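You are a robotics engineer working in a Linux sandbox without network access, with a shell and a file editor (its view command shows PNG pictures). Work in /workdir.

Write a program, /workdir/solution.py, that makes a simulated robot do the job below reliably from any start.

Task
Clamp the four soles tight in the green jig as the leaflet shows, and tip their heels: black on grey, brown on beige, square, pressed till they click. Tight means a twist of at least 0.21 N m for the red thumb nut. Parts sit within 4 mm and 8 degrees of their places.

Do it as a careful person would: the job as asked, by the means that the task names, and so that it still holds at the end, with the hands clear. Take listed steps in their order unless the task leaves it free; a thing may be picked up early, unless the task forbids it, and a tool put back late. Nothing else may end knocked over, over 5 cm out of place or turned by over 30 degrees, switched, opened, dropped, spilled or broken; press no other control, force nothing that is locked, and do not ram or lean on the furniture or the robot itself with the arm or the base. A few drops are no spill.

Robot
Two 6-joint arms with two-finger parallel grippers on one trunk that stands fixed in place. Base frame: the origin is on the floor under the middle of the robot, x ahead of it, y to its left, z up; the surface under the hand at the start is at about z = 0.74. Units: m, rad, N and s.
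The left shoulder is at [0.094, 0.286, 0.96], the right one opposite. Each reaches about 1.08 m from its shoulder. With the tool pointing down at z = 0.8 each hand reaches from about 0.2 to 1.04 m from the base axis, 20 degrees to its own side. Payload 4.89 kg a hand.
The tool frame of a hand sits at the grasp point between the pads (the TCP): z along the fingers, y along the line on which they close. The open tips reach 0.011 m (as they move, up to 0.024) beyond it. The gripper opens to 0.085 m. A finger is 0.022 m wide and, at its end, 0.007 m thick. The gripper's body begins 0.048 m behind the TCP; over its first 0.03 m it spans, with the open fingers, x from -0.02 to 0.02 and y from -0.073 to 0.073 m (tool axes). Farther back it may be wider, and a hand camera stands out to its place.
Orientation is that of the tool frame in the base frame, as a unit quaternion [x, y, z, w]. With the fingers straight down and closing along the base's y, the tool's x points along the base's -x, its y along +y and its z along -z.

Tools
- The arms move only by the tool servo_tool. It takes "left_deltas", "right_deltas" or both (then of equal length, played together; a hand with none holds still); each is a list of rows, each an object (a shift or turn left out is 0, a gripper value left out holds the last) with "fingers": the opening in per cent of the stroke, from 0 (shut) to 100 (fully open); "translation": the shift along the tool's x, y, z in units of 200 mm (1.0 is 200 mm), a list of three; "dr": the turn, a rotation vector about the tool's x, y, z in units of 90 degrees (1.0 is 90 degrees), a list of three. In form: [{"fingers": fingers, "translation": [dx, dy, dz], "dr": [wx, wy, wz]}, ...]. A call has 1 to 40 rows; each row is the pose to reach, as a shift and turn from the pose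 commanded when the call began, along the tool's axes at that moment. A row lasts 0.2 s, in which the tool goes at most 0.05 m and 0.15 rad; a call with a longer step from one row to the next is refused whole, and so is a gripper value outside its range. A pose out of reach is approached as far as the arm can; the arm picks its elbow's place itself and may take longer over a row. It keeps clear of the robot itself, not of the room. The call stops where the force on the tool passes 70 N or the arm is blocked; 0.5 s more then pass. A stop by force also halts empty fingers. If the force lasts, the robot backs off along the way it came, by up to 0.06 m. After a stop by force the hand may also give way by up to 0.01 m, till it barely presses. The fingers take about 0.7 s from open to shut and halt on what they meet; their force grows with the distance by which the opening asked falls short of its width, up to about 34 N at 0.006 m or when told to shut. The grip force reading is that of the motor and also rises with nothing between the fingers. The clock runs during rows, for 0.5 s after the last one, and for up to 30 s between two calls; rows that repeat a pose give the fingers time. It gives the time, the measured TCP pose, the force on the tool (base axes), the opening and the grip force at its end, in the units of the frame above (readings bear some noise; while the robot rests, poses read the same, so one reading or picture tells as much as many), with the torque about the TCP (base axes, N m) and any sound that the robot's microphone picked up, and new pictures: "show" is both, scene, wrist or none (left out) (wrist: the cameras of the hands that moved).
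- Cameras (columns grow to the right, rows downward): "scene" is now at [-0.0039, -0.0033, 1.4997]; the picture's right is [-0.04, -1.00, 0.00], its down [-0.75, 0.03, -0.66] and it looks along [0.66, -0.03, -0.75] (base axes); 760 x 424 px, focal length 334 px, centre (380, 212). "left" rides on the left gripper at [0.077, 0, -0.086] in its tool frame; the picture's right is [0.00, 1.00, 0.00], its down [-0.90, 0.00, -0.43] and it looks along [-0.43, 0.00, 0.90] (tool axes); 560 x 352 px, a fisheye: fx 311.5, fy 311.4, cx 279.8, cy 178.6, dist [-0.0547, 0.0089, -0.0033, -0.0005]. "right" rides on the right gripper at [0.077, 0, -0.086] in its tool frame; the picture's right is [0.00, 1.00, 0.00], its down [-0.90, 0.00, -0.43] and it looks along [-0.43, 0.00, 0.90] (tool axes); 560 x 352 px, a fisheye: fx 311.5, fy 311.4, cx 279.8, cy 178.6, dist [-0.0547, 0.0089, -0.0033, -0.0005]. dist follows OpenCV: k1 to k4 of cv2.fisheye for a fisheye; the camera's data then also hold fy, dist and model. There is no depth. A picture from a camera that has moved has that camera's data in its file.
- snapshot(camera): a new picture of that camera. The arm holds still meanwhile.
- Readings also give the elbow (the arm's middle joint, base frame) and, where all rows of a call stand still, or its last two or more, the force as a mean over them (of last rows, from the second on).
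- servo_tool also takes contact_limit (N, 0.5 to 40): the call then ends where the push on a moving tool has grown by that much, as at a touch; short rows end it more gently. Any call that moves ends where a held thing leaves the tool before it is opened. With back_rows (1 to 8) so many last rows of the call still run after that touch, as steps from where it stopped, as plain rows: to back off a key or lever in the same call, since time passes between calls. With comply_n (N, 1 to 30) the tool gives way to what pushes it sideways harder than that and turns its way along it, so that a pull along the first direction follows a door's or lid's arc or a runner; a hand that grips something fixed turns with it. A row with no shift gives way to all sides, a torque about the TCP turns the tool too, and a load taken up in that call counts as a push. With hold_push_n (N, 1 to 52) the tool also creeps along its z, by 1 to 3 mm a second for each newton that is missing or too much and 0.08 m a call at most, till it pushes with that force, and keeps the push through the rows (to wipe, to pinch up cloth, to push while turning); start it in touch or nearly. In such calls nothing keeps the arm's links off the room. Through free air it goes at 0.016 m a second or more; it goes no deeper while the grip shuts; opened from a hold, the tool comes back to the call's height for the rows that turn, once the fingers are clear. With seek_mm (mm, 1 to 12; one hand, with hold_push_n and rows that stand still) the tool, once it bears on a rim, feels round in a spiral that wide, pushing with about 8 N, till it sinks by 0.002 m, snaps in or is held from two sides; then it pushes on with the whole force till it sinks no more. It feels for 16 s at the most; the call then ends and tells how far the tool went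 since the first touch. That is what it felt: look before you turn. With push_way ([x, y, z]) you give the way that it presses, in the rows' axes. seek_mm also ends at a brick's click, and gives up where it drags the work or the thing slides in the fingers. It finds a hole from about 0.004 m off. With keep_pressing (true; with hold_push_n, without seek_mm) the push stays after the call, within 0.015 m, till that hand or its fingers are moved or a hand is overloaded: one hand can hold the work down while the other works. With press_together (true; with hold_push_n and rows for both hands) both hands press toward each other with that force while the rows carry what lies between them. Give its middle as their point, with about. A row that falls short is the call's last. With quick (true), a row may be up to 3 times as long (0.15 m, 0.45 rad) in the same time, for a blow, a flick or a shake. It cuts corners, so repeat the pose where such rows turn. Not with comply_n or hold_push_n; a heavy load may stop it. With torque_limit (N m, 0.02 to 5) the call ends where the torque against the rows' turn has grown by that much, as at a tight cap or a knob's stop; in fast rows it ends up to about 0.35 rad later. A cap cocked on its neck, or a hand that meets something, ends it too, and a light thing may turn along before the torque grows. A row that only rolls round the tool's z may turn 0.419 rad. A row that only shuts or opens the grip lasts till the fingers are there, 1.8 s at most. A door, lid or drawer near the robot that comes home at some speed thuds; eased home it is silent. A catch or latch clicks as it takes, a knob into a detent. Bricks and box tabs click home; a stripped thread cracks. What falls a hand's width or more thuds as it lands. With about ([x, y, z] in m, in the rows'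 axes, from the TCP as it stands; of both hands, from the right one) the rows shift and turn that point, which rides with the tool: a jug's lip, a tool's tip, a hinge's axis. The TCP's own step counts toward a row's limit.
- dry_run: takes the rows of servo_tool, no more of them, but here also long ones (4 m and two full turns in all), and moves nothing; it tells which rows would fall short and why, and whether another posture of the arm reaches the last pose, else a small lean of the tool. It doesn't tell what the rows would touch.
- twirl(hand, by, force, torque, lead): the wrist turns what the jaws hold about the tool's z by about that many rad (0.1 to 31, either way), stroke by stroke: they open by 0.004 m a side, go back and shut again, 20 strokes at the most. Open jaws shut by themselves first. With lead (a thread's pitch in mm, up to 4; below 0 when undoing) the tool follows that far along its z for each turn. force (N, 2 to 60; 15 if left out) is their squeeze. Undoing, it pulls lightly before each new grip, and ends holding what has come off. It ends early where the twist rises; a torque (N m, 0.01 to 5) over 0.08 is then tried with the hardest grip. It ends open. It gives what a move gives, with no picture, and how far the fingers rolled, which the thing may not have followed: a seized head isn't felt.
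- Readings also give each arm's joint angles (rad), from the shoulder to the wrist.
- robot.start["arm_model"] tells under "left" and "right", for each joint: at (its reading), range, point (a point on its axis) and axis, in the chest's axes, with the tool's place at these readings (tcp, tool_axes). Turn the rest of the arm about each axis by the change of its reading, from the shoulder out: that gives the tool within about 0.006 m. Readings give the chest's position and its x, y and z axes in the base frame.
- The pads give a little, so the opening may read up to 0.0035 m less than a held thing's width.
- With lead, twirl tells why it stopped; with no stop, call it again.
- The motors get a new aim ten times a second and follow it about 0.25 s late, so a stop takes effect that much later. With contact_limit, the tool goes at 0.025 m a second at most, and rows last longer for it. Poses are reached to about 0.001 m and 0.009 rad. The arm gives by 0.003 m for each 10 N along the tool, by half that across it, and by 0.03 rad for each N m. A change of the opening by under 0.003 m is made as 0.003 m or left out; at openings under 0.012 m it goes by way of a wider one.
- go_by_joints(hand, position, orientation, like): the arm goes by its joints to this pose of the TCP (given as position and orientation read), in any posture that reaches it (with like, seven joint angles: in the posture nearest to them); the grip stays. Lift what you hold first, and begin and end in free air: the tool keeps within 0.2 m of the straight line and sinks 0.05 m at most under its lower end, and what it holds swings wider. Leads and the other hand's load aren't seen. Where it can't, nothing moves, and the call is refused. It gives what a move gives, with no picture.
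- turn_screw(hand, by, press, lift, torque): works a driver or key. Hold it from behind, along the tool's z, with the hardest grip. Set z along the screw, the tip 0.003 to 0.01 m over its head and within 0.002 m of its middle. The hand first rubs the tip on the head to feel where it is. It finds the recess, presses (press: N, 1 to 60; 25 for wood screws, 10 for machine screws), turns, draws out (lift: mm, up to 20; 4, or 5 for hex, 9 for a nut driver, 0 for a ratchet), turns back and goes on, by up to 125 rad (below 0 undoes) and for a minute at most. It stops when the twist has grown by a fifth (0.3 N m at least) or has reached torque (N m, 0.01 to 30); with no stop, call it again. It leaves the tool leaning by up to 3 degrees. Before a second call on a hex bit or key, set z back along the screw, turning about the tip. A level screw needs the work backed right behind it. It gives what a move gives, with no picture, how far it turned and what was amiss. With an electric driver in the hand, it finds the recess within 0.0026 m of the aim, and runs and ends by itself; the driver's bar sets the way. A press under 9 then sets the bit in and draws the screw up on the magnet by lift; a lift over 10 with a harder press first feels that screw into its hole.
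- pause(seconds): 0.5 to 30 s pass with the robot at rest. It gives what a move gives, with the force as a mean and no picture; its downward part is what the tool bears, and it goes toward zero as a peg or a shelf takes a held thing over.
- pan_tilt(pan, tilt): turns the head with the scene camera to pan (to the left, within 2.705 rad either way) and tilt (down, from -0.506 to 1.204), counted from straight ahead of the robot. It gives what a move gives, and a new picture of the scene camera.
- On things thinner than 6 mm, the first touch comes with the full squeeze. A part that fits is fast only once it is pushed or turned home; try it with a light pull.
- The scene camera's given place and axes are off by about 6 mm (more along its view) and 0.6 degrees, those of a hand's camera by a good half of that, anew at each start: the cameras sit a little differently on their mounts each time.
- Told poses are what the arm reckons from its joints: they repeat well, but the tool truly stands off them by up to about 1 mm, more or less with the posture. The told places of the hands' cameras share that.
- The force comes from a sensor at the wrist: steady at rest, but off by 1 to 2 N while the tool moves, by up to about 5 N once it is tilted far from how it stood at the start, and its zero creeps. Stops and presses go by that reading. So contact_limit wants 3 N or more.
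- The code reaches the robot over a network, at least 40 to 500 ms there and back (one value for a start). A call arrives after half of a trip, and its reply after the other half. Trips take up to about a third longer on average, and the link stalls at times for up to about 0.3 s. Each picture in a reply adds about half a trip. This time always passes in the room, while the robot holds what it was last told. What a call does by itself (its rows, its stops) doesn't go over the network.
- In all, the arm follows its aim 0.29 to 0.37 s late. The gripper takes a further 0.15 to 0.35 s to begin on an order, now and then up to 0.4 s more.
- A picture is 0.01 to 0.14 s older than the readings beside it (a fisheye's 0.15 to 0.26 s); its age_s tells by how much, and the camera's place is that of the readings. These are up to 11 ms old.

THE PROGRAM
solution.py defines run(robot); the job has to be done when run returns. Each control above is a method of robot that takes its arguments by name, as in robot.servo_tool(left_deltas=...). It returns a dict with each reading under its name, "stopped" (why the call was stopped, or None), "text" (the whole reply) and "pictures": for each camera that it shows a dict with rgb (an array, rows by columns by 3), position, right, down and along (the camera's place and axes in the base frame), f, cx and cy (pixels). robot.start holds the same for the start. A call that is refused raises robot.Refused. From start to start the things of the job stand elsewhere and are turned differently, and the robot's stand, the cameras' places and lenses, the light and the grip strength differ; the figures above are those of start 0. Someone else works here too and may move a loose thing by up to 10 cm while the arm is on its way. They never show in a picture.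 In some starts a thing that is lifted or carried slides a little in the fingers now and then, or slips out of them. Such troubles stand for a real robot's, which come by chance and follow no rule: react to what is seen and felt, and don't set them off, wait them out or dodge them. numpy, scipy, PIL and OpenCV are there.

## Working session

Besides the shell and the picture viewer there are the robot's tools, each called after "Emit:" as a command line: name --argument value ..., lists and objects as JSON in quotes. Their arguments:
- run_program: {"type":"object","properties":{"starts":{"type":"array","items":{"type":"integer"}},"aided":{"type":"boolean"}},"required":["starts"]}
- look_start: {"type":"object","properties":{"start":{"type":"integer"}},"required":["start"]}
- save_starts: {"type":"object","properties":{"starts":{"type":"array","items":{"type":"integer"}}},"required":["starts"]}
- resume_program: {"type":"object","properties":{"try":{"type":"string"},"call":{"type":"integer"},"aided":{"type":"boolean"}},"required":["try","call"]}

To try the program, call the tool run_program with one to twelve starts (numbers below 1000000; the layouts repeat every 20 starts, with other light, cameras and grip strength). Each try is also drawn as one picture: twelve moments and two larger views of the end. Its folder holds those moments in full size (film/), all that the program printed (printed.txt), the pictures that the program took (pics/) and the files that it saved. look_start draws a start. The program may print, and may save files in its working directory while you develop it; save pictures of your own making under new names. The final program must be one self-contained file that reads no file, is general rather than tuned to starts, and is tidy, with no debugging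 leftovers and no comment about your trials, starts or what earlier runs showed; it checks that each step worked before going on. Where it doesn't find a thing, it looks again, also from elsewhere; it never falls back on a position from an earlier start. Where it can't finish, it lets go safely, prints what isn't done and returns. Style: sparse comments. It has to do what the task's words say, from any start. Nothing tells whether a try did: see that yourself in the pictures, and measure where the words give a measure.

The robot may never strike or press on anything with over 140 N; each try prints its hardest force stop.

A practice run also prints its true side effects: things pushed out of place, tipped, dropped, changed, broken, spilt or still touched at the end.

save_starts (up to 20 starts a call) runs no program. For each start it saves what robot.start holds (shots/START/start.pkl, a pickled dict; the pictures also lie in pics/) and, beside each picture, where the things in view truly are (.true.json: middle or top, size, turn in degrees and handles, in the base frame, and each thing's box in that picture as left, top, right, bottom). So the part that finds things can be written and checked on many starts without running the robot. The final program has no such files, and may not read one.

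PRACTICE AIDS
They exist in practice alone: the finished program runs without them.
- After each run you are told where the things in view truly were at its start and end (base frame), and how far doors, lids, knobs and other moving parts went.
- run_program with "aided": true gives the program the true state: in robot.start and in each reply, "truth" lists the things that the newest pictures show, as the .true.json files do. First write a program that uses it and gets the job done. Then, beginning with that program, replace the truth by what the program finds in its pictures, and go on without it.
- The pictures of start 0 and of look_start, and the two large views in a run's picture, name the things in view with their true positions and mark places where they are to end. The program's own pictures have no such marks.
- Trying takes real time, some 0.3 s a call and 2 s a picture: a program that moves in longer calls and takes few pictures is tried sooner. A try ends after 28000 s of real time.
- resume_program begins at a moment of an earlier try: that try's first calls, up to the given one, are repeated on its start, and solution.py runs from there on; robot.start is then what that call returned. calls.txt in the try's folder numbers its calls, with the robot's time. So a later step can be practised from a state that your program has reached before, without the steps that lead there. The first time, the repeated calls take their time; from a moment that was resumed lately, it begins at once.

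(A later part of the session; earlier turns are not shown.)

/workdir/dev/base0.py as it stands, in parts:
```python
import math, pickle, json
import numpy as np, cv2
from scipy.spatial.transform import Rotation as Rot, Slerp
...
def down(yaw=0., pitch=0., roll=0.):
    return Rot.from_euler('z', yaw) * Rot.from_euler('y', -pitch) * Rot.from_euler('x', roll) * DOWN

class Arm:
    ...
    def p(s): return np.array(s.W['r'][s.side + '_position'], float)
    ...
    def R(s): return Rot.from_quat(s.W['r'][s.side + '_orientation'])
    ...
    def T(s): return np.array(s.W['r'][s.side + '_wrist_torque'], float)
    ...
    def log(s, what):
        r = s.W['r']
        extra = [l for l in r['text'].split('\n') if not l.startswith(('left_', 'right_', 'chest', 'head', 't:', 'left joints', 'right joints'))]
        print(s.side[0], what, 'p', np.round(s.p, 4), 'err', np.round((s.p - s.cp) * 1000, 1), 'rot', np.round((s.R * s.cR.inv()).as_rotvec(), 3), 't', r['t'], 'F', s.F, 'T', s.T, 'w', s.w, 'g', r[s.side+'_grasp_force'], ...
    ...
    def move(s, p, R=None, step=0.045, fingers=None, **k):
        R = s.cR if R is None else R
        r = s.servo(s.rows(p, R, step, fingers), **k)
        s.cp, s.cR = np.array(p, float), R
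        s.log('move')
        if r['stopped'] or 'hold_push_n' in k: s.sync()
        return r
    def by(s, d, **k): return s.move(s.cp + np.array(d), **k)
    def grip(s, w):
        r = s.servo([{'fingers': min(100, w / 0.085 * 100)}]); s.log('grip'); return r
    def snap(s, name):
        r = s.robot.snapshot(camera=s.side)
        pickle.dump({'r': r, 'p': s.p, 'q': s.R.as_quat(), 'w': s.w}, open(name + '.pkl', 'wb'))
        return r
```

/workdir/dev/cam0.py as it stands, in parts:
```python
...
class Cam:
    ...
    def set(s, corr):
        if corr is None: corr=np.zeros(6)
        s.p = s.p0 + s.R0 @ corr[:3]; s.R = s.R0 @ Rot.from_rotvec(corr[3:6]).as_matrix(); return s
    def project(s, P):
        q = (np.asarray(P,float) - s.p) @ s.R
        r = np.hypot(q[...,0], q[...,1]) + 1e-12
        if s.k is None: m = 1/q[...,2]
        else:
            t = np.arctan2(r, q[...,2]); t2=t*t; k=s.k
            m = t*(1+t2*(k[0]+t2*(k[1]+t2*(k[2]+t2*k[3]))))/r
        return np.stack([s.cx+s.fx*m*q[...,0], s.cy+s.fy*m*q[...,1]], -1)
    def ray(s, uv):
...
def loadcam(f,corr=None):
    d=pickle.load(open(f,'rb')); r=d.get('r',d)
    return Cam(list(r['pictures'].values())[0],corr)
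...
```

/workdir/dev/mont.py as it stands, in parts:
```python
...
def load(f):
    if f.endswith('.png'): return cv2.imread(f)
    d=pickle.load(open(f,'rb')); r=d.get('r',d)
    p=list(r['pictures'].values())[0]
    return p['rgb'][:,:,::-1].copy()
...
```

View /workdir/v/a.png

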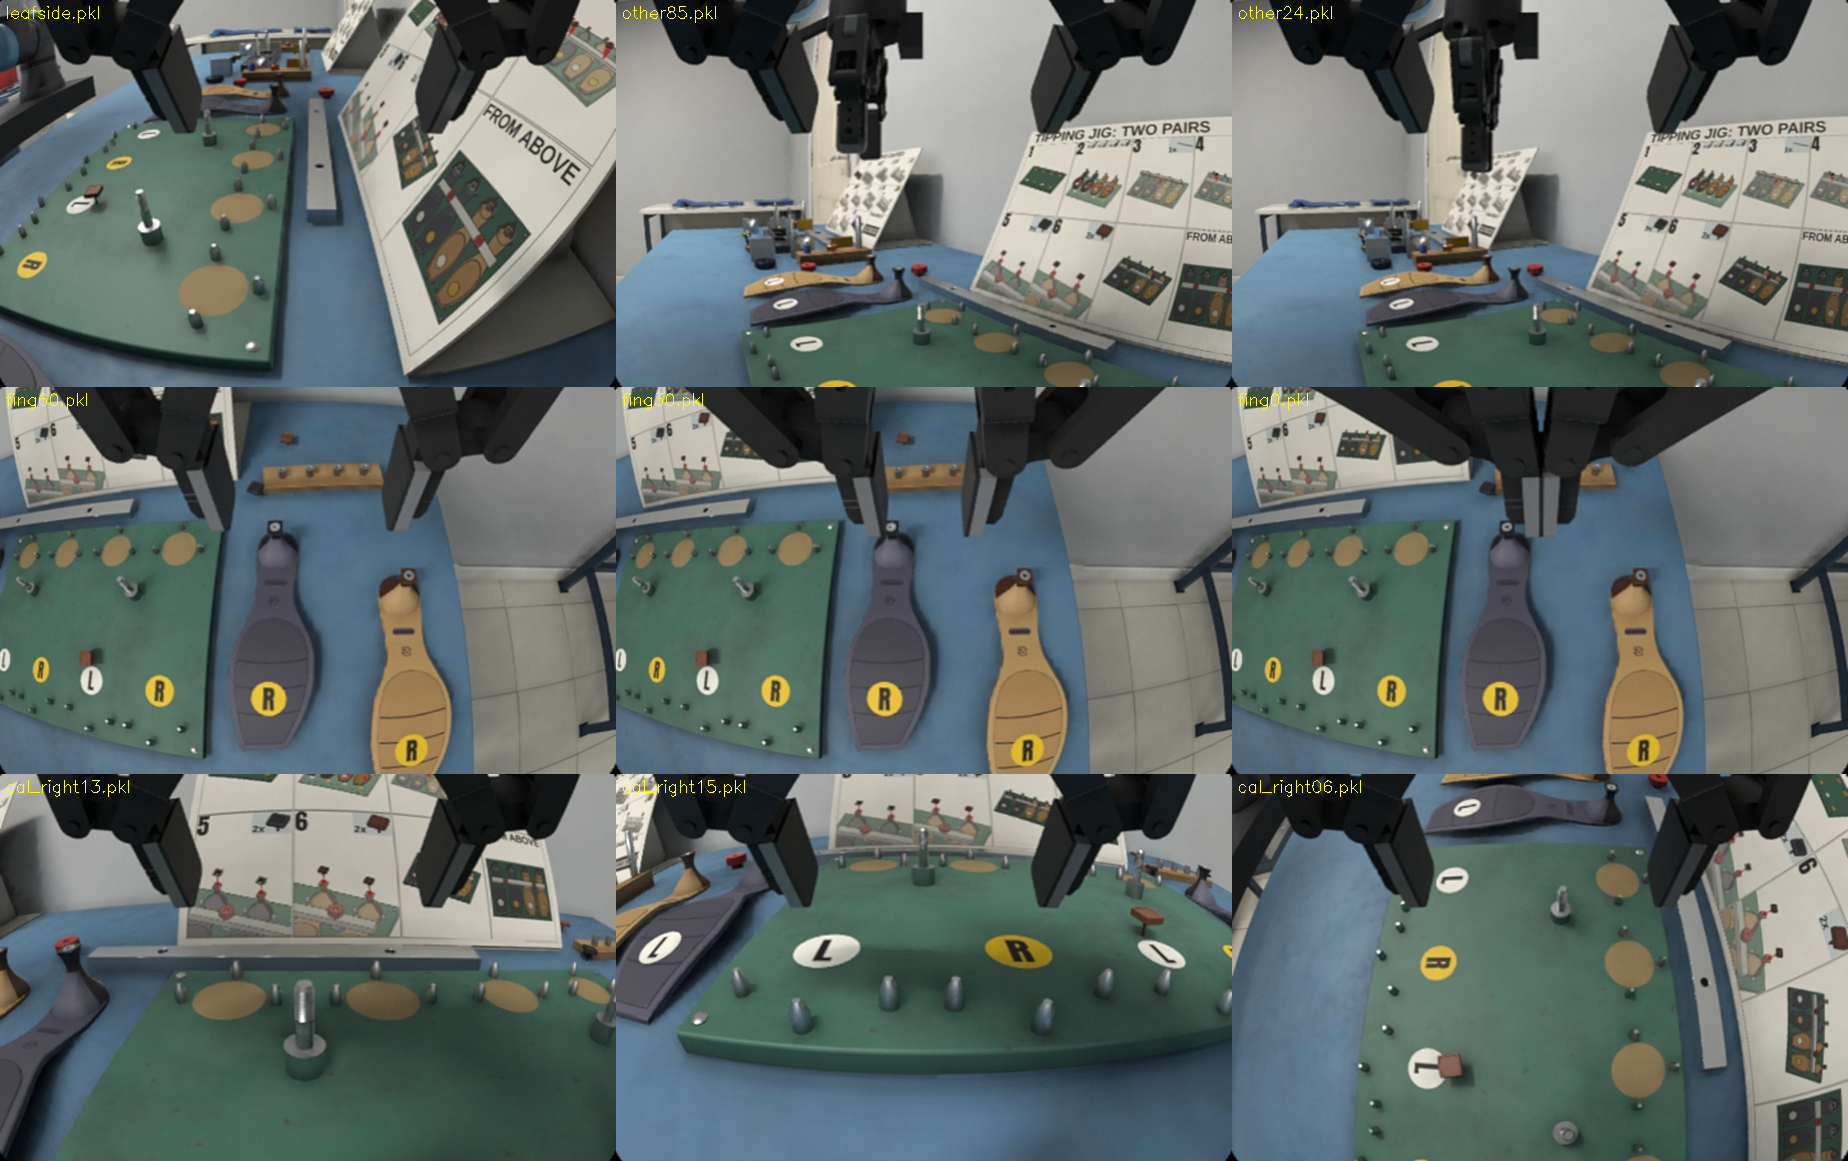

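```bash
cd /workdir; cat >> dev/cam0.py <<'E'
def sample(cam,P,img=None):
    uv=cam.project(P).astype(np.float32)
    img=cam.rgb.astype(np.float32) if img is None else img
    sh=uv.shape[:-1]; uv=uv.reshape(-1,sh[-1],2)
    out=cv2.remap(img,uv[...,0],uv[...,1],cv2.INTER_CUBIC,borderMode=cv2.BORDER_REPLICATE)
    h,w=img.shape[:2]
    ok=(uv[...,0]>2)&(uv[...,0]<w-3)&(uv[...,1]>2)&(uv[...,1]<h-3)
    return out.reshape(*sh,-1),ok.reshape(sh)
def edges(cam,P,N,reach,n=25):
    t=np.linspace(-reach,reach,n)
    v,ok=sample(cam,P[:,None,:]+t[None,:,None]*N[:,None,:])
    g=np.linalg.norm(v[:,2:]-v[:,:-2],axis=-1)
    g=cv2.GaussianBlur(g,(5,1),1.0)
    i=g.argmax(1); ic=np.clip(i,1,g.shape[1]-2); r=np.arange(len(i))
    a,b,c=g[r,ic-1],g[r,ic],g[r,ic+1]
    off=t[1:-1][ic]+np.clip(0.5*(a-c)/(a-2*b+c-1e-9),-1,1)*(t[1]-t[0])
    return off,b*(i==ic)*ok.all(1),v
def circle(cam,c,rad,reach=(0.006,0.003,0.002),n=48):
    c=np.array(c,float); a=np.arange(n)*2*np.pi/n; N=np.stack([np.cos(a),np.sin(a),0*a],1)
    for rc in reach:
        off,g,_=edges(cam,c+rad*N,N,rc)
        w0=(g>0.3*np.percentile(g,75))&(g>1); w=w0*1.
        if w.sum()<n*.6: return None
        A=np.c_[N[:,:2],np.ones(n)]
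        for sc in (rc/2,rc/4,rc/8,0.0003,0.0003):
            x=np.linalg.lstsq(A*w[:,None],off*w,rcond=None)[0]; e=off-A@x
            w=w0/(1+(e/sc)**2)
        c[:2]+=x[:2]; 
    good=w0&(abs(e)<0.0006)
    return c,rad+x[2],good.mean(),e[good].std()
E
cat > t1.py <<'E'
import sys,glob; sys.path.insert(0,'dev')
from cam0 import *
from scipy.optimize import least_squares
D='runs/003_start0/'
F=[(0.72,y,0.0225) for y in (.141,.047,-.047,-.141)]+[(0.552,y,0.017) for y in (.141,.047,-.047,-.141)]
res={}
for side in ('right','left'):
    cams=[loadcam(f) for f in sorted(glob.glob(D+f'cal_{side}*.pkl'))]
    corr=np.zeros(6)
    for it in range(2):
        obs=[]
        for i,c in enumerate(cams):
            c.set(corr)
            for j,(x,y,r) in enumerate(F):
                o=circle(c,(x,y,0.752),r)
                if o and o[2]>.8 and abs(o[1]-r)<.0015 and c.ray(c.project(o[0]))[2]<-0.45: obs.append((i,j,c.project(o[0]),o[1],o[3]))
        def f(x):
            for c in cams: c.set(x[:6])
            P=np.c_[x[7:].reshape(8,2),np.full(8,x[6])]
            return np.concatenate([cams[i].project(P[j])-uv for i,j,uv,_,_ in obs])
        s=least_squares(f,np.r_[np.zeros(6),0.752,np.array(F)[:,:2].ravel()],loss='soft_l1',f_scale=.3,x_scale=1e-3)
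        corr=s.x[:6]
    print(side,len(obs),'corr mm',np.round(corr[:3]*1e3,2),'deg',np.round(np.degrees(corr[3:]),3),'z',s.x[6],'rms',s.fun.std())
    print(np.round(s.x[7:].reshape(8,2)*1e3,2).T)
    print('radii',[round(np.median([o[3] for o in obs if o[1]==j])*1e3,2) for j in range(8)])
    e=s.fun.reshape(-1,2)
    for i in range(len(cams)):
        m=[k for k,o in enumerate(obs) if o[0]==i]
        if m: print(i,len(m),np.round(e[m].mean(0),2),np.round(e[m].std(0),2),end=' | ')
    print()
    res[side]=corr
    c=cams[0]; d=pickle.load(open(D+f'cal_{side}00.pkl','rb')); R=Rot.from_quat(d['q'])
    print('mount',R.inv().apply(c.p0-d['p']),(R.inv()*Rot.from_matrix(c.R0)).as_matrix().T.round(4))
pickle.dump(res,open('corr0.pkl','wb'))
E
python3 t1.py
```

```text
right 86 corr mm [ 1.13 -1.28 -5.34] deg [ 0.135 -0.116  0.014] z 0.7525039516160318 rms 0.3528128987977294
[[ 719.09  719.07  719.01  718.99  548.32  548.16  548.01  547.9 ]
 [ 141.62   46.55  -48.71 -143.72  141.87   46.8   -48.23 -143.52]]
radii [np.float64(23.14), np.float64(23.11), np.float64(23.17), np.float64(23.16), np.float64(17.19), np.float64(17.18), np.float64(17.24), np.float64(17.27)]
0 8 [-0.75  0.37] [0.08 0.07] | 1 6 [-0.15 -0.35] [0.05 0.14] | 2 6 [ 0.26 -0.08] [0.1  0.07] | 3 4 [0.19 0.14] [0.08 0.06] | 4 4 [-0.3  -0.02] [0.3  0.06] | 5 7 [-0.03  0.03] [0.22 0.06] | 6 5 [0.19 0.07] [0.29 0.17] | 7 8 [-0.22 -0.12] [0.21 0.22] | 8 7 [0.08 0.1 ] [0.13 0.16] | 9 5 [-0.04 -0.13] [0.09 0.23] | 10 8 [ 0.18 -0.07] [0.22 0.15] | 11 6 [ 0.54 -0.  ] [0.12 0.04] | 12 4 [0.05 0.35] [0.15 0.15] | 13 2 [-0.13  0.36] [0.03 0.08] | 14 2 [ 0.59 -0.31] [0.04 0.04] | 15 2 [-1.41 -0.64] [0.54 0.13] | 16 2 [ 0.03 -0.1 ] [0.04 0.14] | 
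mount [ 0.0766     -0.0007444  -0.08609771] [[ 2.000e-04  1.000e+00 -2.200e-03]
 [-9.027e-01 -7.000e-04 -4.303e-01]
 [-4.303e-01  2.100e-03  9.027e-01]]
left 86 corr mm [-2.11 -0.69 -0.99] deg [ 0.35  -0.006 -0.029] z 0.7518381985506746 rms 0.23611216805028618
[[ 718.41  718.55  718.66  718.74  547.66  547.75  547.97  548.17]
 [ 143.15   48.18  -46.77 -141.65  143.14   48.03  -46.93 -141.77]]
radii [np.float64(23.03), np.float64(23.01), np.float64(23.02), np.float64(23.04), np.float64(17.12), np.float64(17.07), np.float64(17.08), np.float64(17.11)]
0 8 [-0.13  0.01] [0.05 0.06] | 1 6 [-0.29  0.02] [0.1  0.11] | 2 6 [-0.02  0.17] [0.15 0.12] | 3 4 [-0.17  0.1 ] [0.21 0.05] | 4 4 [-0.18 -0.05] [0.16 0.1 ] | 5 7 [ 0.15 -0.09] [0.11 0.13] | 6 5 [-0.03 -0.11] [0.21 0.25] | 7 8 [-0.03  0.17] [0.17 0.17] | 8 6 [-0.02  0.07] [0.17 0.14] | 9 5 [ 0.17 -0.  ] [0.2  0.14] | 10 8 [0.13 0.14] [0.15 0.21] | 11 6 [ 0.42 -0.52] [0.07 0.09] | 12 5 [ 0.2  -0.28] [0.19 0.15] | 13 2 [-0.18  0.09] [0.23 0.01] | 14 2 [-0.01  0.14] [0.08 0.08] | 15 2 [-0.28  0.09] [0.26 0.03] | 16 2 [-0.16 -0.34] [0.06 0.14] | 
mount [ 0.0767  0.0006 -0.0858] [[-8.000e-04  1.000e+00  2.000e-04]
 [-9.030e-01 -6.000e-04 -4.296e-01]
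 [-4.296e-01 -6.000e-04  9.030e-01]]
```

```bash
cd /workdir; cat > t1.py <<'E'
import sys,glob; sys.path.insert(0,'dev')
from cam0 import *
D='runs/003_start0/'
res=pickle.load(open('corr0.pkl','rb'))
for side in ('right','left'):
    m=[]
    for f in sorted(glob.glob(D+f'cal_{side}*.pkl')):
        c=loadcam(f); d=pickle.load(open(f,'rb')); R=Rot.from_quat(d['q'])
        m.append(np.r_[R.inv().apply(c.p0-d['p'])*1e3,(R.inv()*Rot.from_matrix(c.R0)).as_matrix()[0,2]])
    print(np.round(np.median(m,0),4),np.round(np.std(m,0),4))
th=np.arcsin(0.4295)
MR=np.array([[0,1,0],[-np.cos(th),0,-np.sin(th)],[-np.sin(th),0,np.cos(th)]]).T; MP=np.array([0.0766,0,-0.0861])
rows=[]
for side,f in (('right','cal_right01'),('left','cal_left01')):
    c=loadcam(D+f+'.pkl',res[side]); TR=c.R0@MR.T; TP=c.p0-TR@MP
    # rectify the plane x=0.011
    y=np.arange(-0.07,0.07,0.0001); z=np.arange(-0.03,0.02,0.0001)
    P=np.stack(np.broadcast_arrays(0.011,y[None,:],z[:,None]),-1)@TR.T+TP
    v,_=sample(c,P); v=np.clip(v*2,0,255).astype(np.uint8)[:,:,::-1].copy()
    for yy in (-.04265,.04265): cv2.line(v,(int((yy+.07)/1e-4),0),(int((yy+.07)/1e-4),500),(0,0,255),1)
    cv2.line(v,(0,410),(1400,410),(0,0,255),1)
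    rows.append(v)
c=loadcam(D+'fing0.pkl',res['right']); TR=c.R0@MR.T; TP=c.p0-TR@MP
z=z+.013
P=np.stack(np.broadcast_arrays(0.011,y[None,:],z[:,None]),-1)@TR.T+TP
v,_=sample(c,P); v=np.clip(v*2,0,255).astype(np.uint8)[:,:,::-1].copy(); cv2.line(v,(0,410),(1400,410),(0,0,255),1);cv2.line(v,(700,0),(700,410),(0,0,255),1)
rows.append(v)
cv2.imwrite('v/a.png',np.vstack(rows))
E
python3 t1.py
```

```text
[ 76.4186  -0.7718 -86.0977  -0.4297] [0.5393 0.4154 0.1769 0.001 ]
[ 76.7284   0.3    -85.7096  -0.4295] [0.3638 0.2025 0.1908 0.0007]
```

View /workdir/v/a.png

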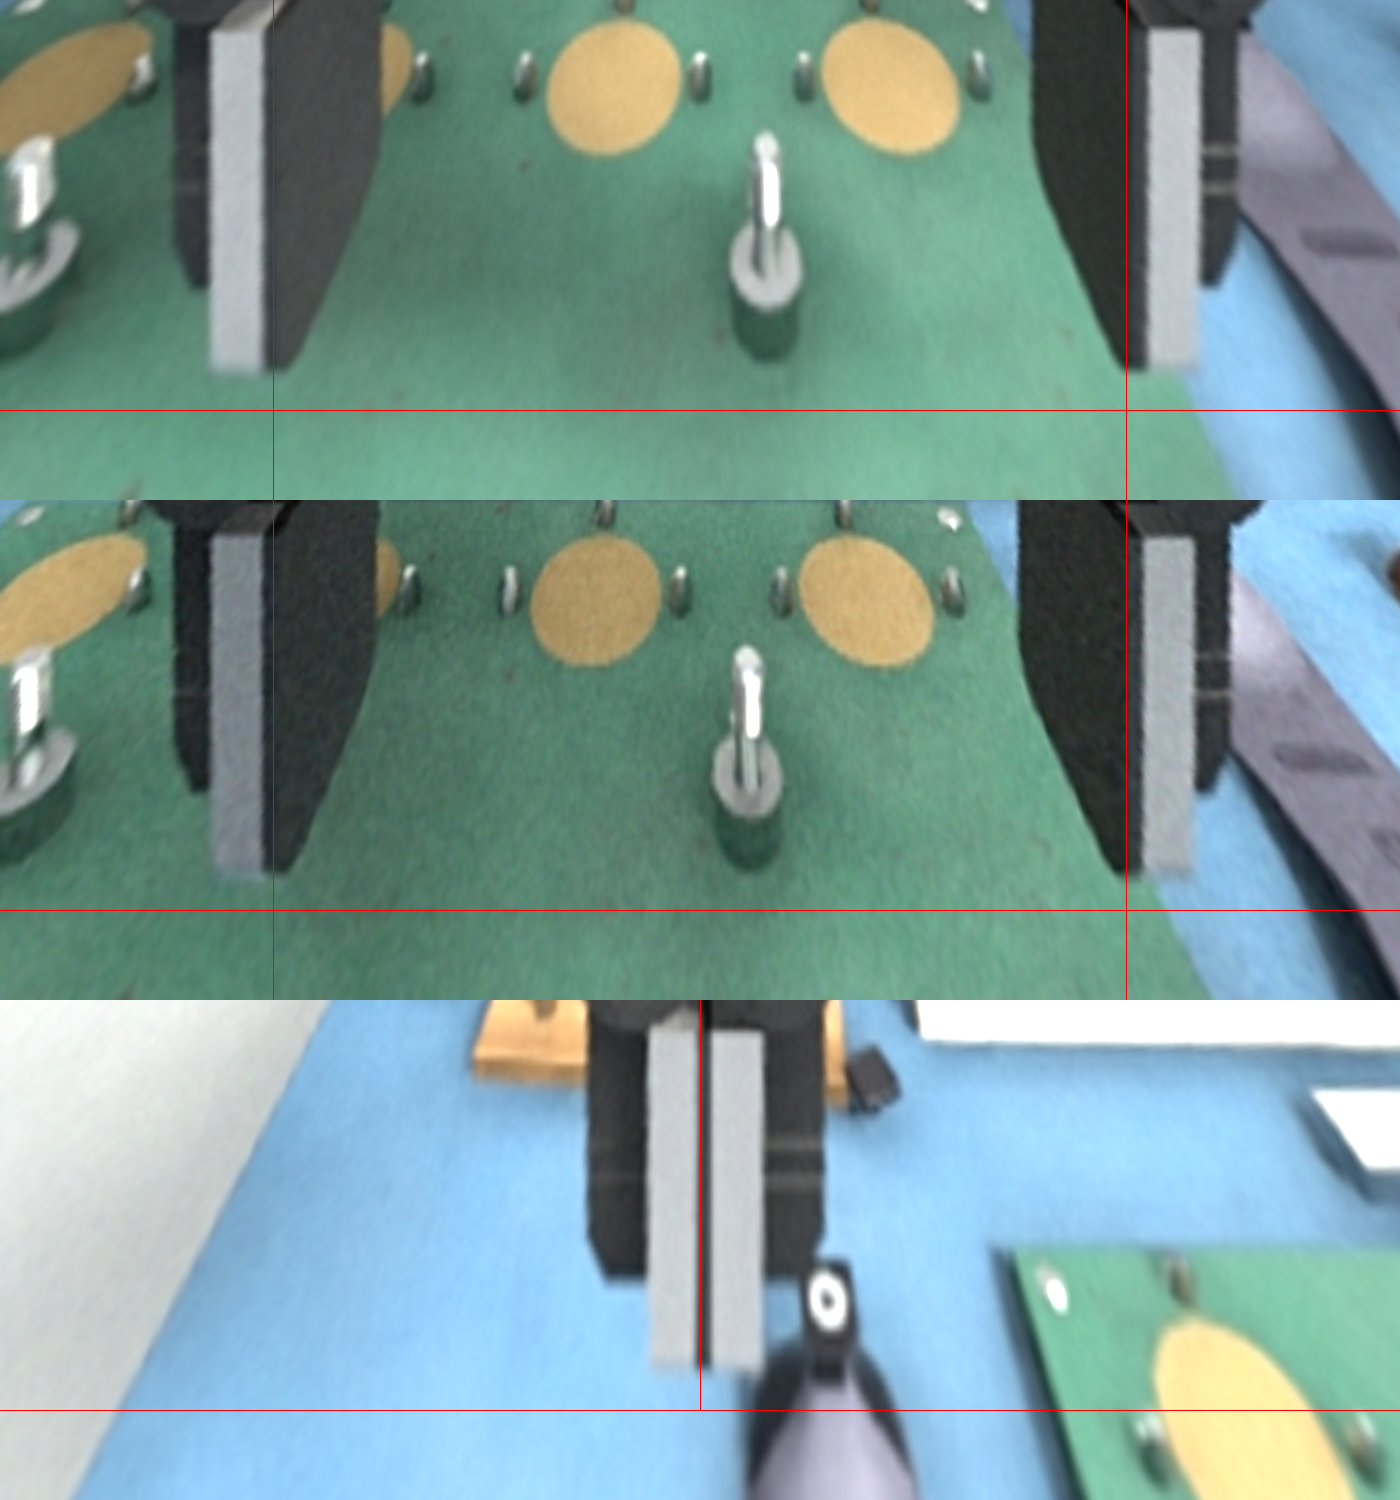

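```bash
cd /workdir; cat > t1.py <<'E'
import sys,glob; sys.path.insert(0,'dev')
from cam0 import *
np.set_printoptions(suppress=True,linewidth=150)
D='runs/003_start0/'
th=np.arcsin(0.4295)
MR=np.array([[0,1,0],[-np.cos(th),0,-np.sin(th)],[-np.sin(th),0,np.cos(th)]]).T; MP=np.array([0.0766,0,-0.0861])
for side in ('right',):
    for f in sorted(glob.glob(D+f'cal_{side}*.pkl'))+sorted(glob.glob(D+'fing*.pkl')):
        c=loadcam(f); d=pickle.load(open(f,'rb')); R=Rot.from_quat(d['q'])
        TR=c.R0@MR.T
        print(f[-12:],np.round(TR.T@(c.p0-d['p'])*1e3,2),np.round((c.p0-TR@MP-d['p'])*1e3,2),np.round((Rot.from_matrix(TR)*R.inv()).as_rotvec()*1e3,1),c.pic['age_s'])
for i in range(20):
    d=pickle.load(open(f'shots/{i}/start.pkl','rb'))
    for side in ('right','left'):
        c=Cam(d['pictures'][side]); TR=c.R0@MR.T
        print(np.round(TR.T@(c.p0-d[side+'_position'])*1e3,2),np.round((Rot.from_matrix(TR)*Rot.from_quat(d[side+'_orientation']).inv()).as_rotvec()*1e3,1),c.fx,c.cx,c.cy,end=' ')
    print()
E
python3 t1.py
```

```text
_right00.pkl [ 76.53  -0.53 -86.16] [ 0.07 -0.53  0.06] [ 2.2 -0.8  0.2] 0.211
_right01.pkl [ 76.3   -0.66 -86.  ] [ 0.3  -0.66 -0.1 ] [ 2.  -0.   0.1] 0.198
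_right02.pkl [ 76.62  -0.98 -86.28] [-0.02 -0.98  0.18] [-0.6  0.2 -0.3] 0.203
_right03.pkl [ 76.75  -0.93 -86.14] [-0.15 -0.93  0.04] [-0.2 -0.6 -0.2] 0.198
_right04.pkl [ 76.19  -0.87 -86.11] [ 0.41 -0.87  0.01] [-0.8 -0.1  0. ] 0.202
_right05.pkl [ 77.29  -0.66 -85.85] [-0.01 -0.95 -0.25] [ 0.3 -1.4 -0.5] 0.207
_right06.pkl [ 77.7   -0.04 -86.1 ] [ 0.04 -1.1   0.  ] [ 0.  -1.8 -0.4] 0.228
_right07.pkl [ 76.26  -0.61 -85.95] [ 0.34 -0.61 -0.15] [ 0.1 -1.4  2. ] 0.227
_right08.pkl [ 75.97  -0.33 -86.08] [ 0.2  -0.68 -0.02] [-0.1  1.6 -0.8] 0.224
_right09.pkl [ 75.73   0.43 -86.16] [ 0.43 -0.87  0.06] [-0.8  0.8  0.4] 0.222
_right10.pkl [ 76.33  -0.92 -86.07] [ 0.27 -0.92 -0.03] [ 0.1 -1.7 -1.3] 0.22
_right11.pkl [ 75.61  -1.26 -86.21] [ 0.95 -1.26 -0.29] [ 0.4  2.1 -0.4] 0.218
_right12.pkl [ 76.5   -0.95 -85.92] [ 0.18 -0.95 -0.1 ] [ 0.  -0.2 -0.4] 0.216
_right13.pkl [ 76.41  -0.67 -86.08] [ 0.16 -0.67  0.11] [-1.2 -2.2 -0.5] 0.203
_right14.pkl [ 76.09  -0.73 -85.82] [ 0.57 -0.72  0.12] [-0.6  1.2 -2. ] 0.224
_right15.pkl [ 76.01  -0.59 -86.29] [ 0.38 -0.59  0.49] [1.4 0.4 0.9] 0.212
_right16.pkl [ 76.3   -0.95 -85.87] [ 0.38 -0.95 -0.03] [-1.4 -1.3 -0.4] 0.2
t0/fing0.pkl [ 76.19  -0.83 -86.31] [ 0.41 -0.83  0.21] [-1.5 -0.1 -0.6] 0.213
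0/fing18.pkl [ 76.19  -0.83 -86.31] [ 0.41 -0.83  0.21] [-1.5 -0.1 -0.6] 0.202
0/fing30.pkl [ 76.19  -0.83 -86.31] [ 0.41 -0.83  0.21] [-1.5 -0.1 -0.6] 0.205
0/fing40.pkl [ 76.18  -0.83 -86.32] [ 0.42 -0.83  0.21] [-1.5 -0.2 -0.6] 0.207
0/fing60.pkl [ 76.19  -0.83 -86.31] [ 0.41 -0.83  0.21] [-1.5 -0.1 -0.6] 0.21
[ 76.51  -0.62 -86.09] [-0.2  0.1 -0.1] 311.5 279.8 178.6 [ 76.7   0.1 -85.8] [-0.6 -0.  -0.6] 311.5 279.8 178.6 
[ 76.73   0.7  -85.97] [ 0.8  0.3 -0.9] 311.5 279.8 178.6 [ 77.09   0.08 -85.92] [ 1.   1.  -0.1] 311.5 279.8 178.6 
[ 75.72  -0.45 -86.17] [ 0.  -1.  -0.7] 311.5 279.8 178.6 [ 76.73   0.51 -85.54] [-0.5 -1.1 -1.5] 311.5 279.8 178.6 
[ 77.06   0.44 -86.29] [ 0.2 -1.1  0.3] 311.5 279.8 178.6 [ 76.86  -0.51 -85.83] [ 0.1 -1.7  1. ] 311.5 279.8 178.6 
[ 76.62   0.42 -85.95] [ 1.1 -1.3 -0.3] 311.5 279.8 178.6 [ 77.14   0.04 -85.86] [ 0.6 -0.7 -0.2] 311.5 279.8 178.6 
[ 77.64  -0.61 -85.95] [0.  0.1 1.5] 311.5 279.8 178.6 [ 76.24   0.32 -85.35] [ 1.3 -0.7  0.1] 311.5 279.8 178.6 
[ 76.94  -0.62 -86.25] [-1.6 -0.7  0.2] 311.5 279.8 178.6 [ 76.47  -0.08 -86.02] [-0.8  0.4 -0.2] 311.5 279.8 178.6 
[ 77.21  -1.02 -86.06] [-2.5 -1.3  0.1] 311.5 279.8 178.6 [ 75.85  -0.13 -85.64] [-2.4 -2.6 -0.1] 311.5 279.8 178.6 
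[ 76.13   0.66 -86.66] [ 0.6 -0.8  0.4] 311.5 279.8 178.6 [ 77.16   0.03 -85.65] [-0.2 -1.4  1.4] 311.5 279.8 178.6 
[ 76.23   0.06 -85.97] [ 0.8  0.4 -1.5] 311.5 279.8 178.6 [ 76.89   0.56 -85.51] [ 1.4 -0.1 -1.6] 311.5 279.8 178.6 
[ 76.28  -0.1  -86.02] [-1.4 -0.2 -0.7] 311.5 279.8 178.6 [ 76.95   0.1  -85.94] [-0.7 -0.6 -0.4] 311.5 279.8 178.6 
[ 76.99  -0.47 -86.3 ] [ 1.4 -1.3  0.1] 311.5 279.8 178.6 [ 76.37   0.56 -85.74] [ 1.4 -1.2 -0.6] 311.5 279.8 178.6 
[ 77.7    0.16 -85.98] [ 1.  -2.4 -0.1] 311.5 279.8 178.6 [ 76.43  -0.28 -85.64] [ 1.4 -1.1  0. ] 311.5 279.8 178.6 
[ 76.17  -0.21 -85.93] [-0.8 -0.3 -0.9] 311.5 279.8 178.6 [ 77.11   0.14 -85.89] [-1.5  0.1 -0.4] 311.5 279.8 178.6 
[ 76.34  -0.83 -86.15] [ 1.3 -0.7  0.8] 311.5 279.8 178.6 [ 76.84   0.57 -85.75] [ 1.9 -0.7  1. ] 311.5 279.8 178.6 
[ 76.81   0.19 -84.89] [-2.1  0.1 -1.7] 311.5 279.8 178.6 [ 76.47  -0.62 -85.73] [-1.2 -0.3 -1.5] 311.5 279.8 178.6 
[ 77.31   0.92 -86.19] [ 1.  -1.9 -0.6] 311.5 279.8 178.6 [ 76.68  -0.56 -85.62] [ 0.4 -0.3  0.1] 311.5 279.8 178.6 
[ 75.93  -0.63 -86.34] [-1.2 -3.1  0.3] 311.5 279.8 178.6 [ 76.56   0.33 -85.91] [-1.9 -4.   1.3] 311.5 279.8 178.6 
[ 75.76  -0.02 -86.12] [ 0.  -1.6 -0.3] 311.5 279.8 178.6 [ 77.15  -0.09 -85.94] [ 0.1 -1.8 -1.3] 311.5 279.8 178.6 
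[ 77.03  -0.76 -86.15] [ 0.5 -2.  -0. ] 311.5 279.8 178.6 [ 76.21   0.08 -85.87] [-0.1 -2.2 -0.1] 311.5 279.8 178.6 
```

```bash
cd /workdir; cat > dev/meas.py <<'E'
import sys,glob; sys.path.insert(0,'/workdir/dev')
from cam0 import *
np.set_printoptions(suppress=True,linewidth=150)
th=np.arcsin(0.4295)
MR=np.array([[0,1,0],[-np.cos(th),0,-np.sin(th)],[-np.sin(th),0,np.cos(th)]]).T; MP=np.array([0.0766,0,-0.0861])
res=pickle.load(open('/workdir/corr0.pkl','rb'))
OFF={'right':np.array([0.3,-0.85,0.5])*1e-3,'left':np.array([-0.1,0.5,-0.2])*1e-3}
def lc(f):
    d=pickle.load(open(f,'rb')); side=list(d['r']['pictures'])[0]
    c=loadcam(f); c.p0=c.p0-OFF[side]; c.d=d; return c.set(res[side])
def plane(c,o,a,b,na,nb,r,grid=0.01,gain=1.3):
    # picture columns along a, rows along b; centred on o
    o,a,b=[np.array(k,float) for k in (o,a,b)]
    u=np.arange(-na/2,na/2,r); v=np.arange(-nb/2,nb/2,r)
    P=o+u[None,:,None]*a+v[:,None,None]*b
    im,_=sample(c,P); im=np.clip(im*gain,0,255).astype(np.uint8)[:,:,::-1].copy(); ov=im.copy()
    for ax,(d,w) in enumerate(((a,u),(b,v))):
        s=d@o; sg=np.sign(d.sum())
        for k in range(int(np.ceil((s+w[0])/grid)),int((s+w[-1])/grid)+1):
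            q=int(round((k*grid-s-w[0])/r))
            if ax==0: cv2.line(ov,(q,0),(q,len(v)),(0,0,255)); cv2.putText(im,f'{sg*k*grid*1000:.0f}',(q-10,12),0,.4,(0,255,255))
            else: cv2.line(ov,(0,q),(len(u),q),(0,0,255)); cv2.putText(im,f'{sg*k*grid*1000:.0f}',(0,q-2),0,.4,(0,255,255))
    return cv2.addWeighted(im,.7,ov,.3,0)
def save(f,ims,cols=3):
    h=max(i.shape[0] for i in ims); w=max(i.shape[1] for i in ims)
    ims=[cv2.copyMakeBorder(i,0,h-i.shape[0],0,w-i.shape[1],0) for i in ims]
    while len(ims)%cols: ims.append(np.zeros_like(ims[0]))
    cv2.imwrite(f,np.vstack([np.hstack(ims[i:i+cols]) for i in range(0,len(ims),cols)]))
X,Y,Z=np.eye(3)
E
cat > t1.py <<'E'
import sys; sys.path.insert(0,'dev')
from meas import *
D='runs/003_start0/'; E='runs/002_start0/'
ims=[]
ims.append(plane(lc(D+'cal_right13.pkl'),(0.659,0.095,0.775),-Y,-Z,.07,.07,0.00012))
ims.append(plane(lc(D+'leafside.pkl'),(0.659,-0.095,0.775),X,-Z,.07,.07,0.00012))
ims.append(plane(lc(D+'cal_right15.pkl'),(0.506,0.095,0.76),-Y,-Z,.07,.07,0.00012))
ims.append(plane(lc(E+'tip1.pkl'),(0.571,-0.046,0.76),-Y,-Z,.07,.07,0.00012))
ims.append(plane(lc(E+'nut.pkl'),(0.814,0.35,0.75),-Y,-Z,.07,.07,0.00012,gain=2.5))
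ims.append(plane(lc(E+'sole1.pkl'),(0.725,-0.263,0.786),-Y,-X,.07,.07,0.00012,gain=2))
save('v/a.png',ims)
ims=[plane(lc(E+'sole2.pkl'),(0.618,-0.263,0.765),-X,-Z,.28,.09,0.00016,gain=1.7),plane(lc(E+'sole3.pkl'),(0.618,-0.263,0.748),-X,Y,.28,.1,0.00016,gain=1.7)]
save('v/b.png',ims,1)
E
python3 t1.py
```

```text
(no output)
```

View /workdir/v/a.png

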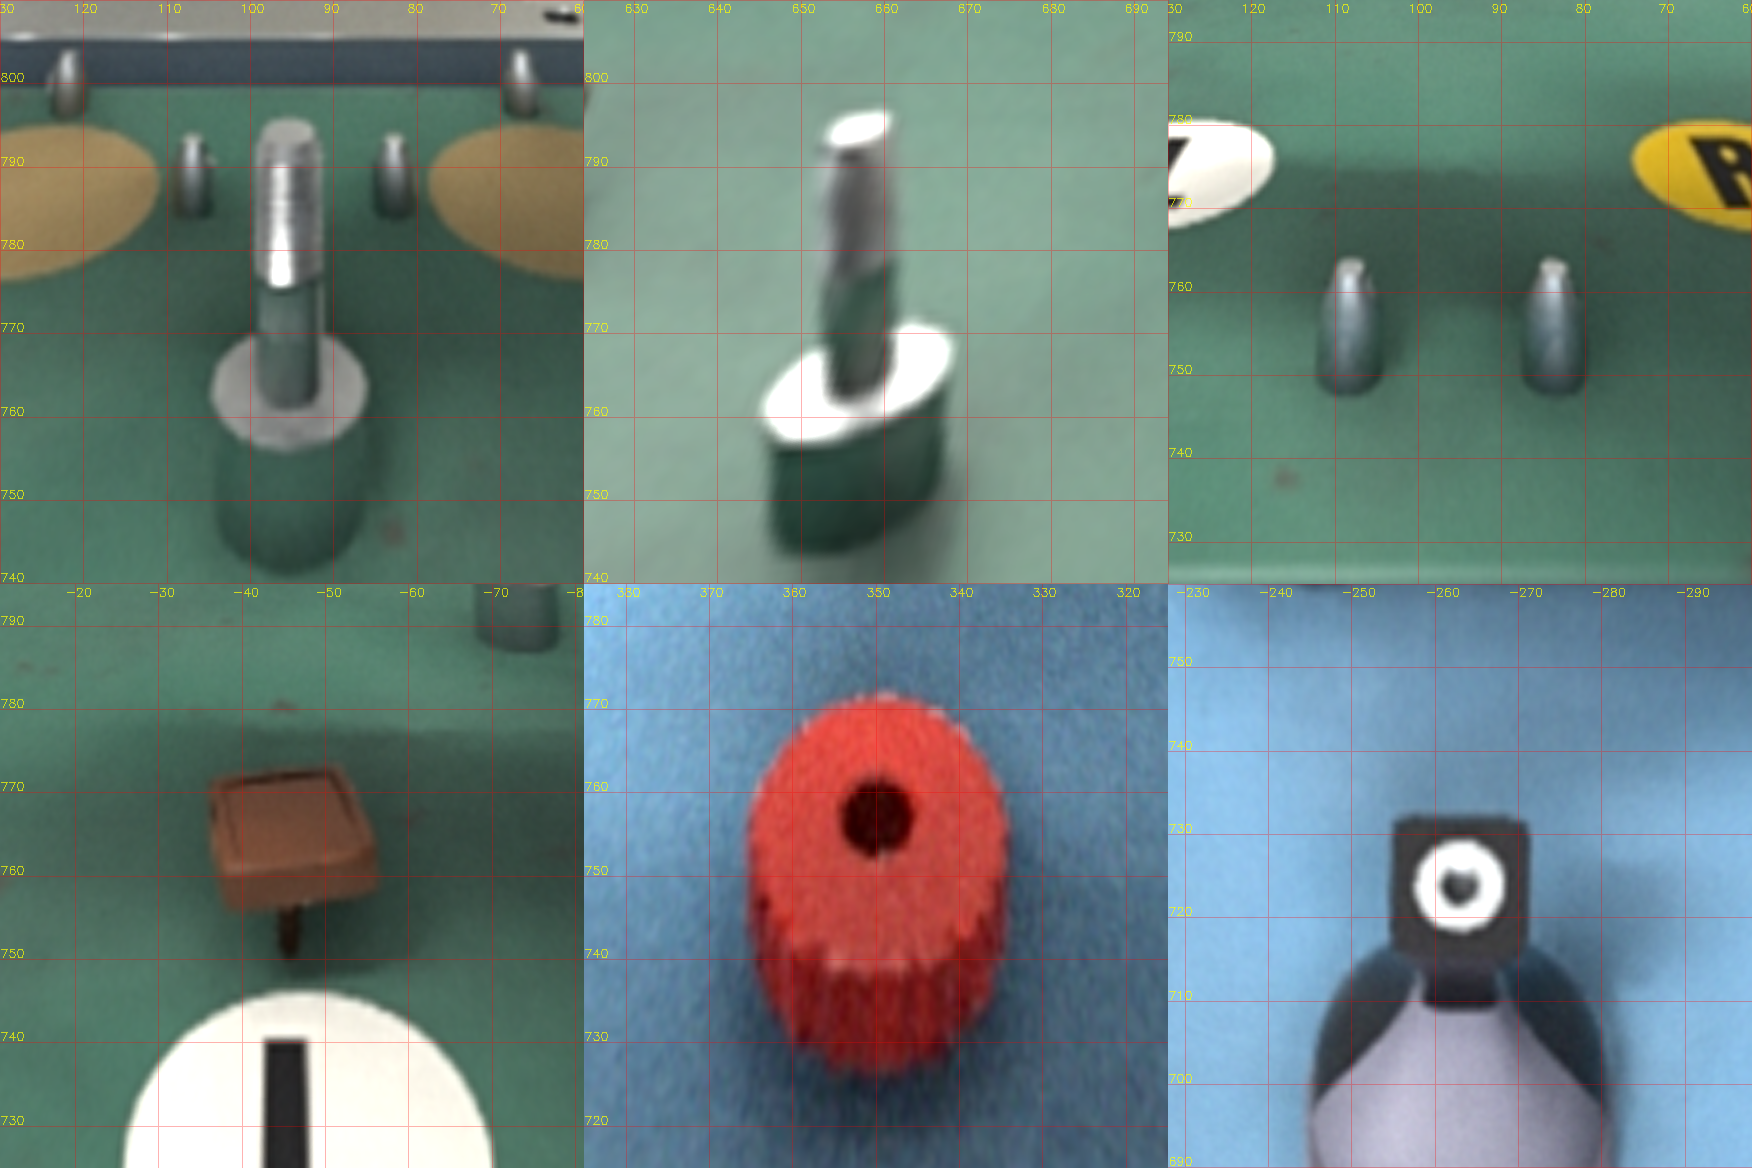

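View /workdir/v/b.png

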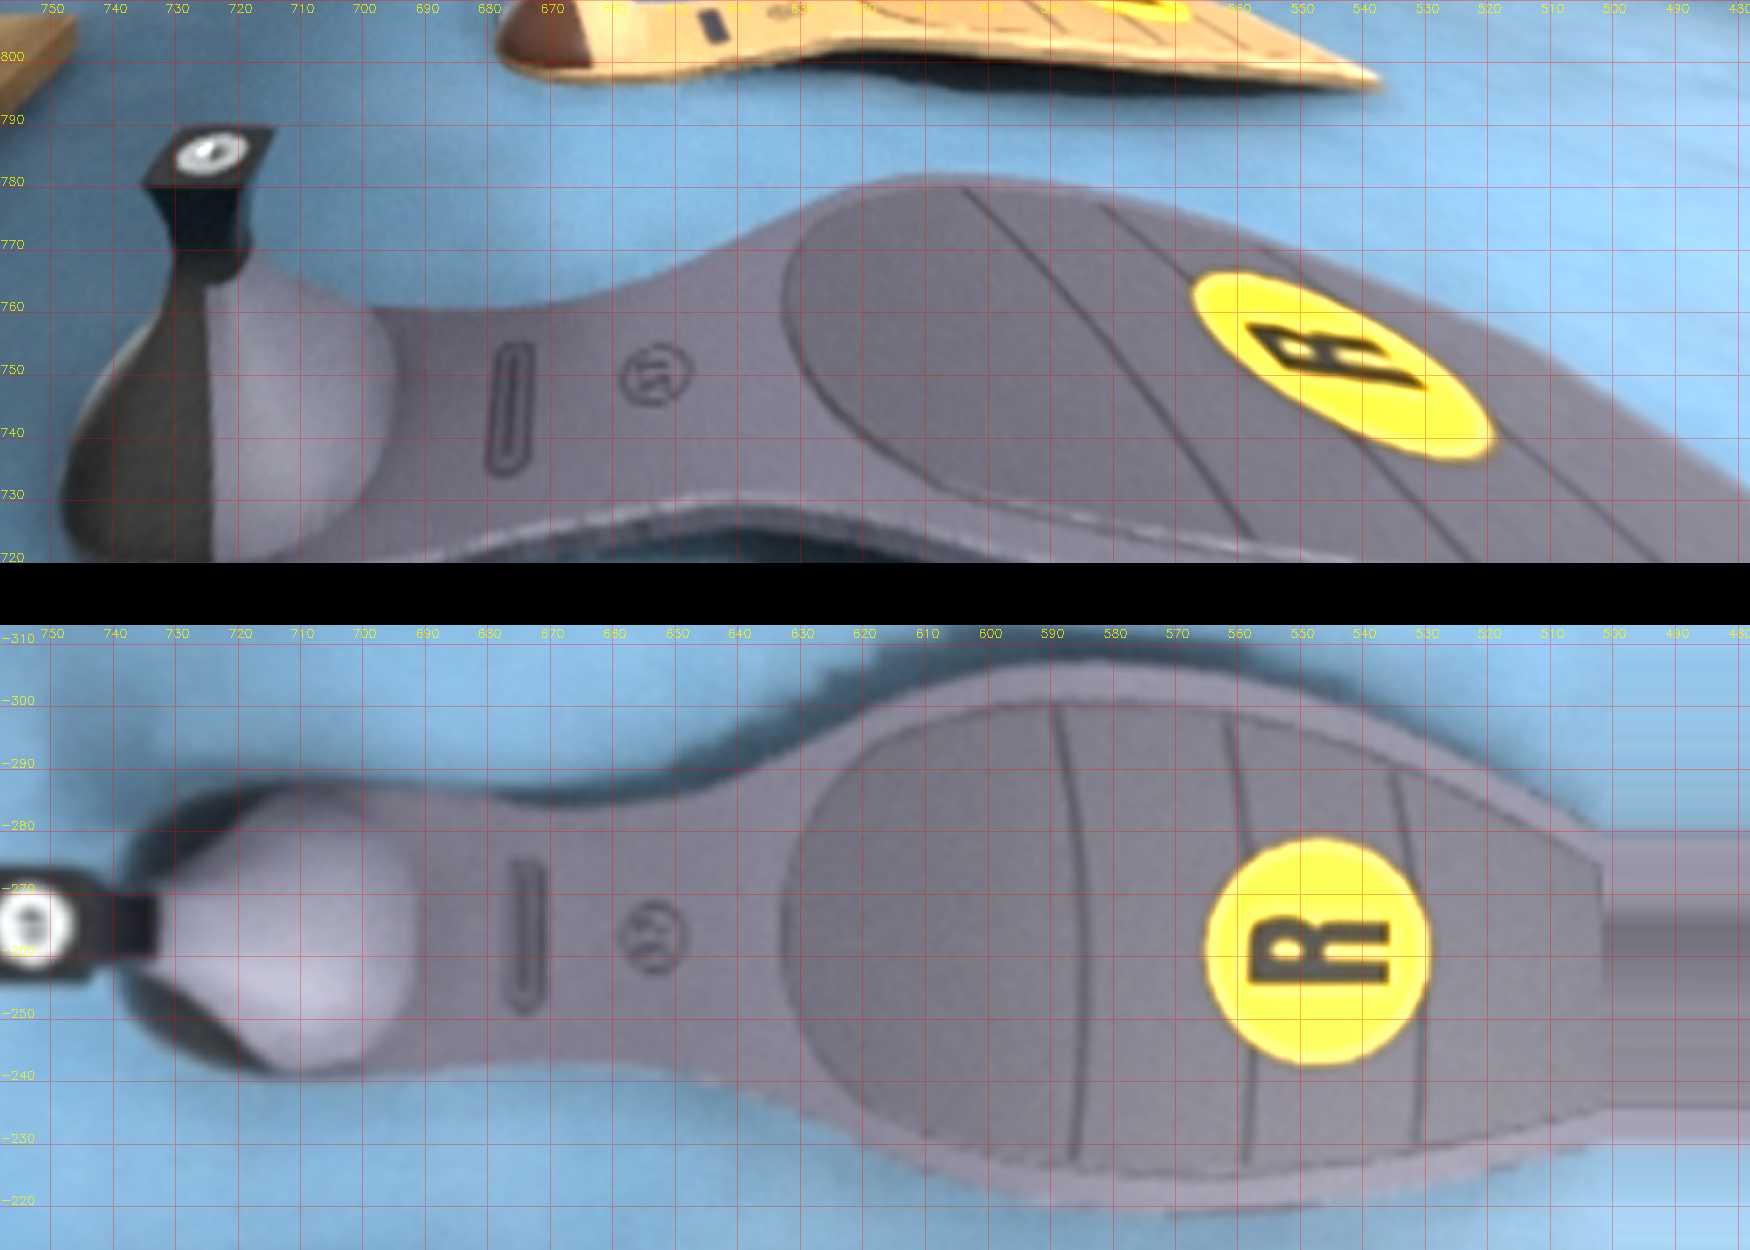

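```bash
cd /workdir
cat > t1.py <<'E'
import sys; sys.path.insert(0,'dev')
from meas import *
D='runs/003_start0/'; E='runs/002_start0/'
ims=[plane(lc(D+'cal_right03.pkl'),(0.72,0.095,0.763),-Y,-X,.2,.09,0.00013,gain=1.5),plane(lc(D+'cal_right01.pkl'),(0.51,0.095,0.763),-Y,-X,.2,.06,0.00013,gain=1.5)]
save('v/b.png',ims,1)
E
python3 t1.py
sed -i "s/^import numpy as np, cv2$/import numpy as np, cv2\nnp.set_printoptions(suppress=True, linewidth=200)/" dev/base0.py
cat >> dev/base0.py <<'E'
def ext(w): return 0.011 + math.sqrt(0.05749**2 - (w/2 - 0.0055)**2) - 0.044
def truth(r, name):
    return [t for t in r.get('truth', []) if name in t['name']]
def show(r, name):
    for t in truth(r, name): print('   TRUTH', t['name'], t['centre'], t['yaw'], t['tilt'], t['foot_top_z'], {k: v for k, v in t.items() if k not in ('name','centre','yaw','tilt','foot_top_z','size','box')} or '')
E
cat dev/base0.py > solution.py; cat >> solution.py <<'E'

def run(robot):
    W = {'r': robot.start}
    L, R = Arm(robot, 'left', W), Arm(robot, 'right', W)
    for A, y in ((R, -0.1), (L, 0.1)):
        for w in (0.085, 0.042, 0.018):
            A.move([0.6, y, 0.785], down(), fingers=w/0.085*100)
            A.by([0, 0, -0.03], step=0.002, contact_limit=4)
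            print('ext', A.p[2] - 0.752, ext(w))
            A.move([0.6, y, 0.80])
        A.move([0.6, y*3, 0.9])
    # tip
    yaw = math.radians(11)
    R.move([0.571, -0.046, 0.84], down(yaw), fingers=35)
    R.move([0.571, -0.046, 0.769 - 0.005 + ext(0.018) - 0.003], step=0.02); R.snap('t0')
    R.grip(0.0); R.snap('t1')
    R.by([0, 0, 0.04], step=0.02); show(R.snap('t2'), 'tip')
    R.move([0.45, -0.25, 0.81], down())
    R.move([0.45, -0.25, 0.777])
    R.by([0, 0, -0.012], step=0.001, contact_limit=3); show(R.snap('t3'), 'tip')
    R.grip(0.03); show(R.snap('t4'), 'tip')
    R.by([0, 0, 0.05]);  show(R.snap('t5'), 'tip')
    # sole
    R.move([0.68, -0.264, 0.85], down(math.radians(-1)), fingers=70)
    R.move([0.68, -0.264, 0.74 + ext(0.043) - 0.001], step=0.02); R.snap('s0')
    R.grip(0.0); R.snap('s1')
    robot.pause(seconds=1)
    R.by([0, 0, 0.07], step=0.02); show(R.snap('s2'), 'right grey')
    W['r'] = robot.pause(seconds=1); R.log('pause')
    R.move([0.68, 0.0475, R.cp[2]], down())
    R.move([0.68, 0.0475, 0.752 + ext(0.043) + 0.014], step=0.02); show(R.snap('s3'), 'right grey')
    R.by([0, 0, -0.02], step=0.002, contact_limit=5); show(R.snap('s4'), 'right grey')
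    R.grip(0.052); show(R.snap('s5'), 'right grey')
    R.by([0, 0, 0.1]); show(R.snap('s6'), 'right grey')
    R.move([0.60, 0.0475, 0.92]); show(R.snap('s7'), 'right grey')
E
```

```text
(no output)
```

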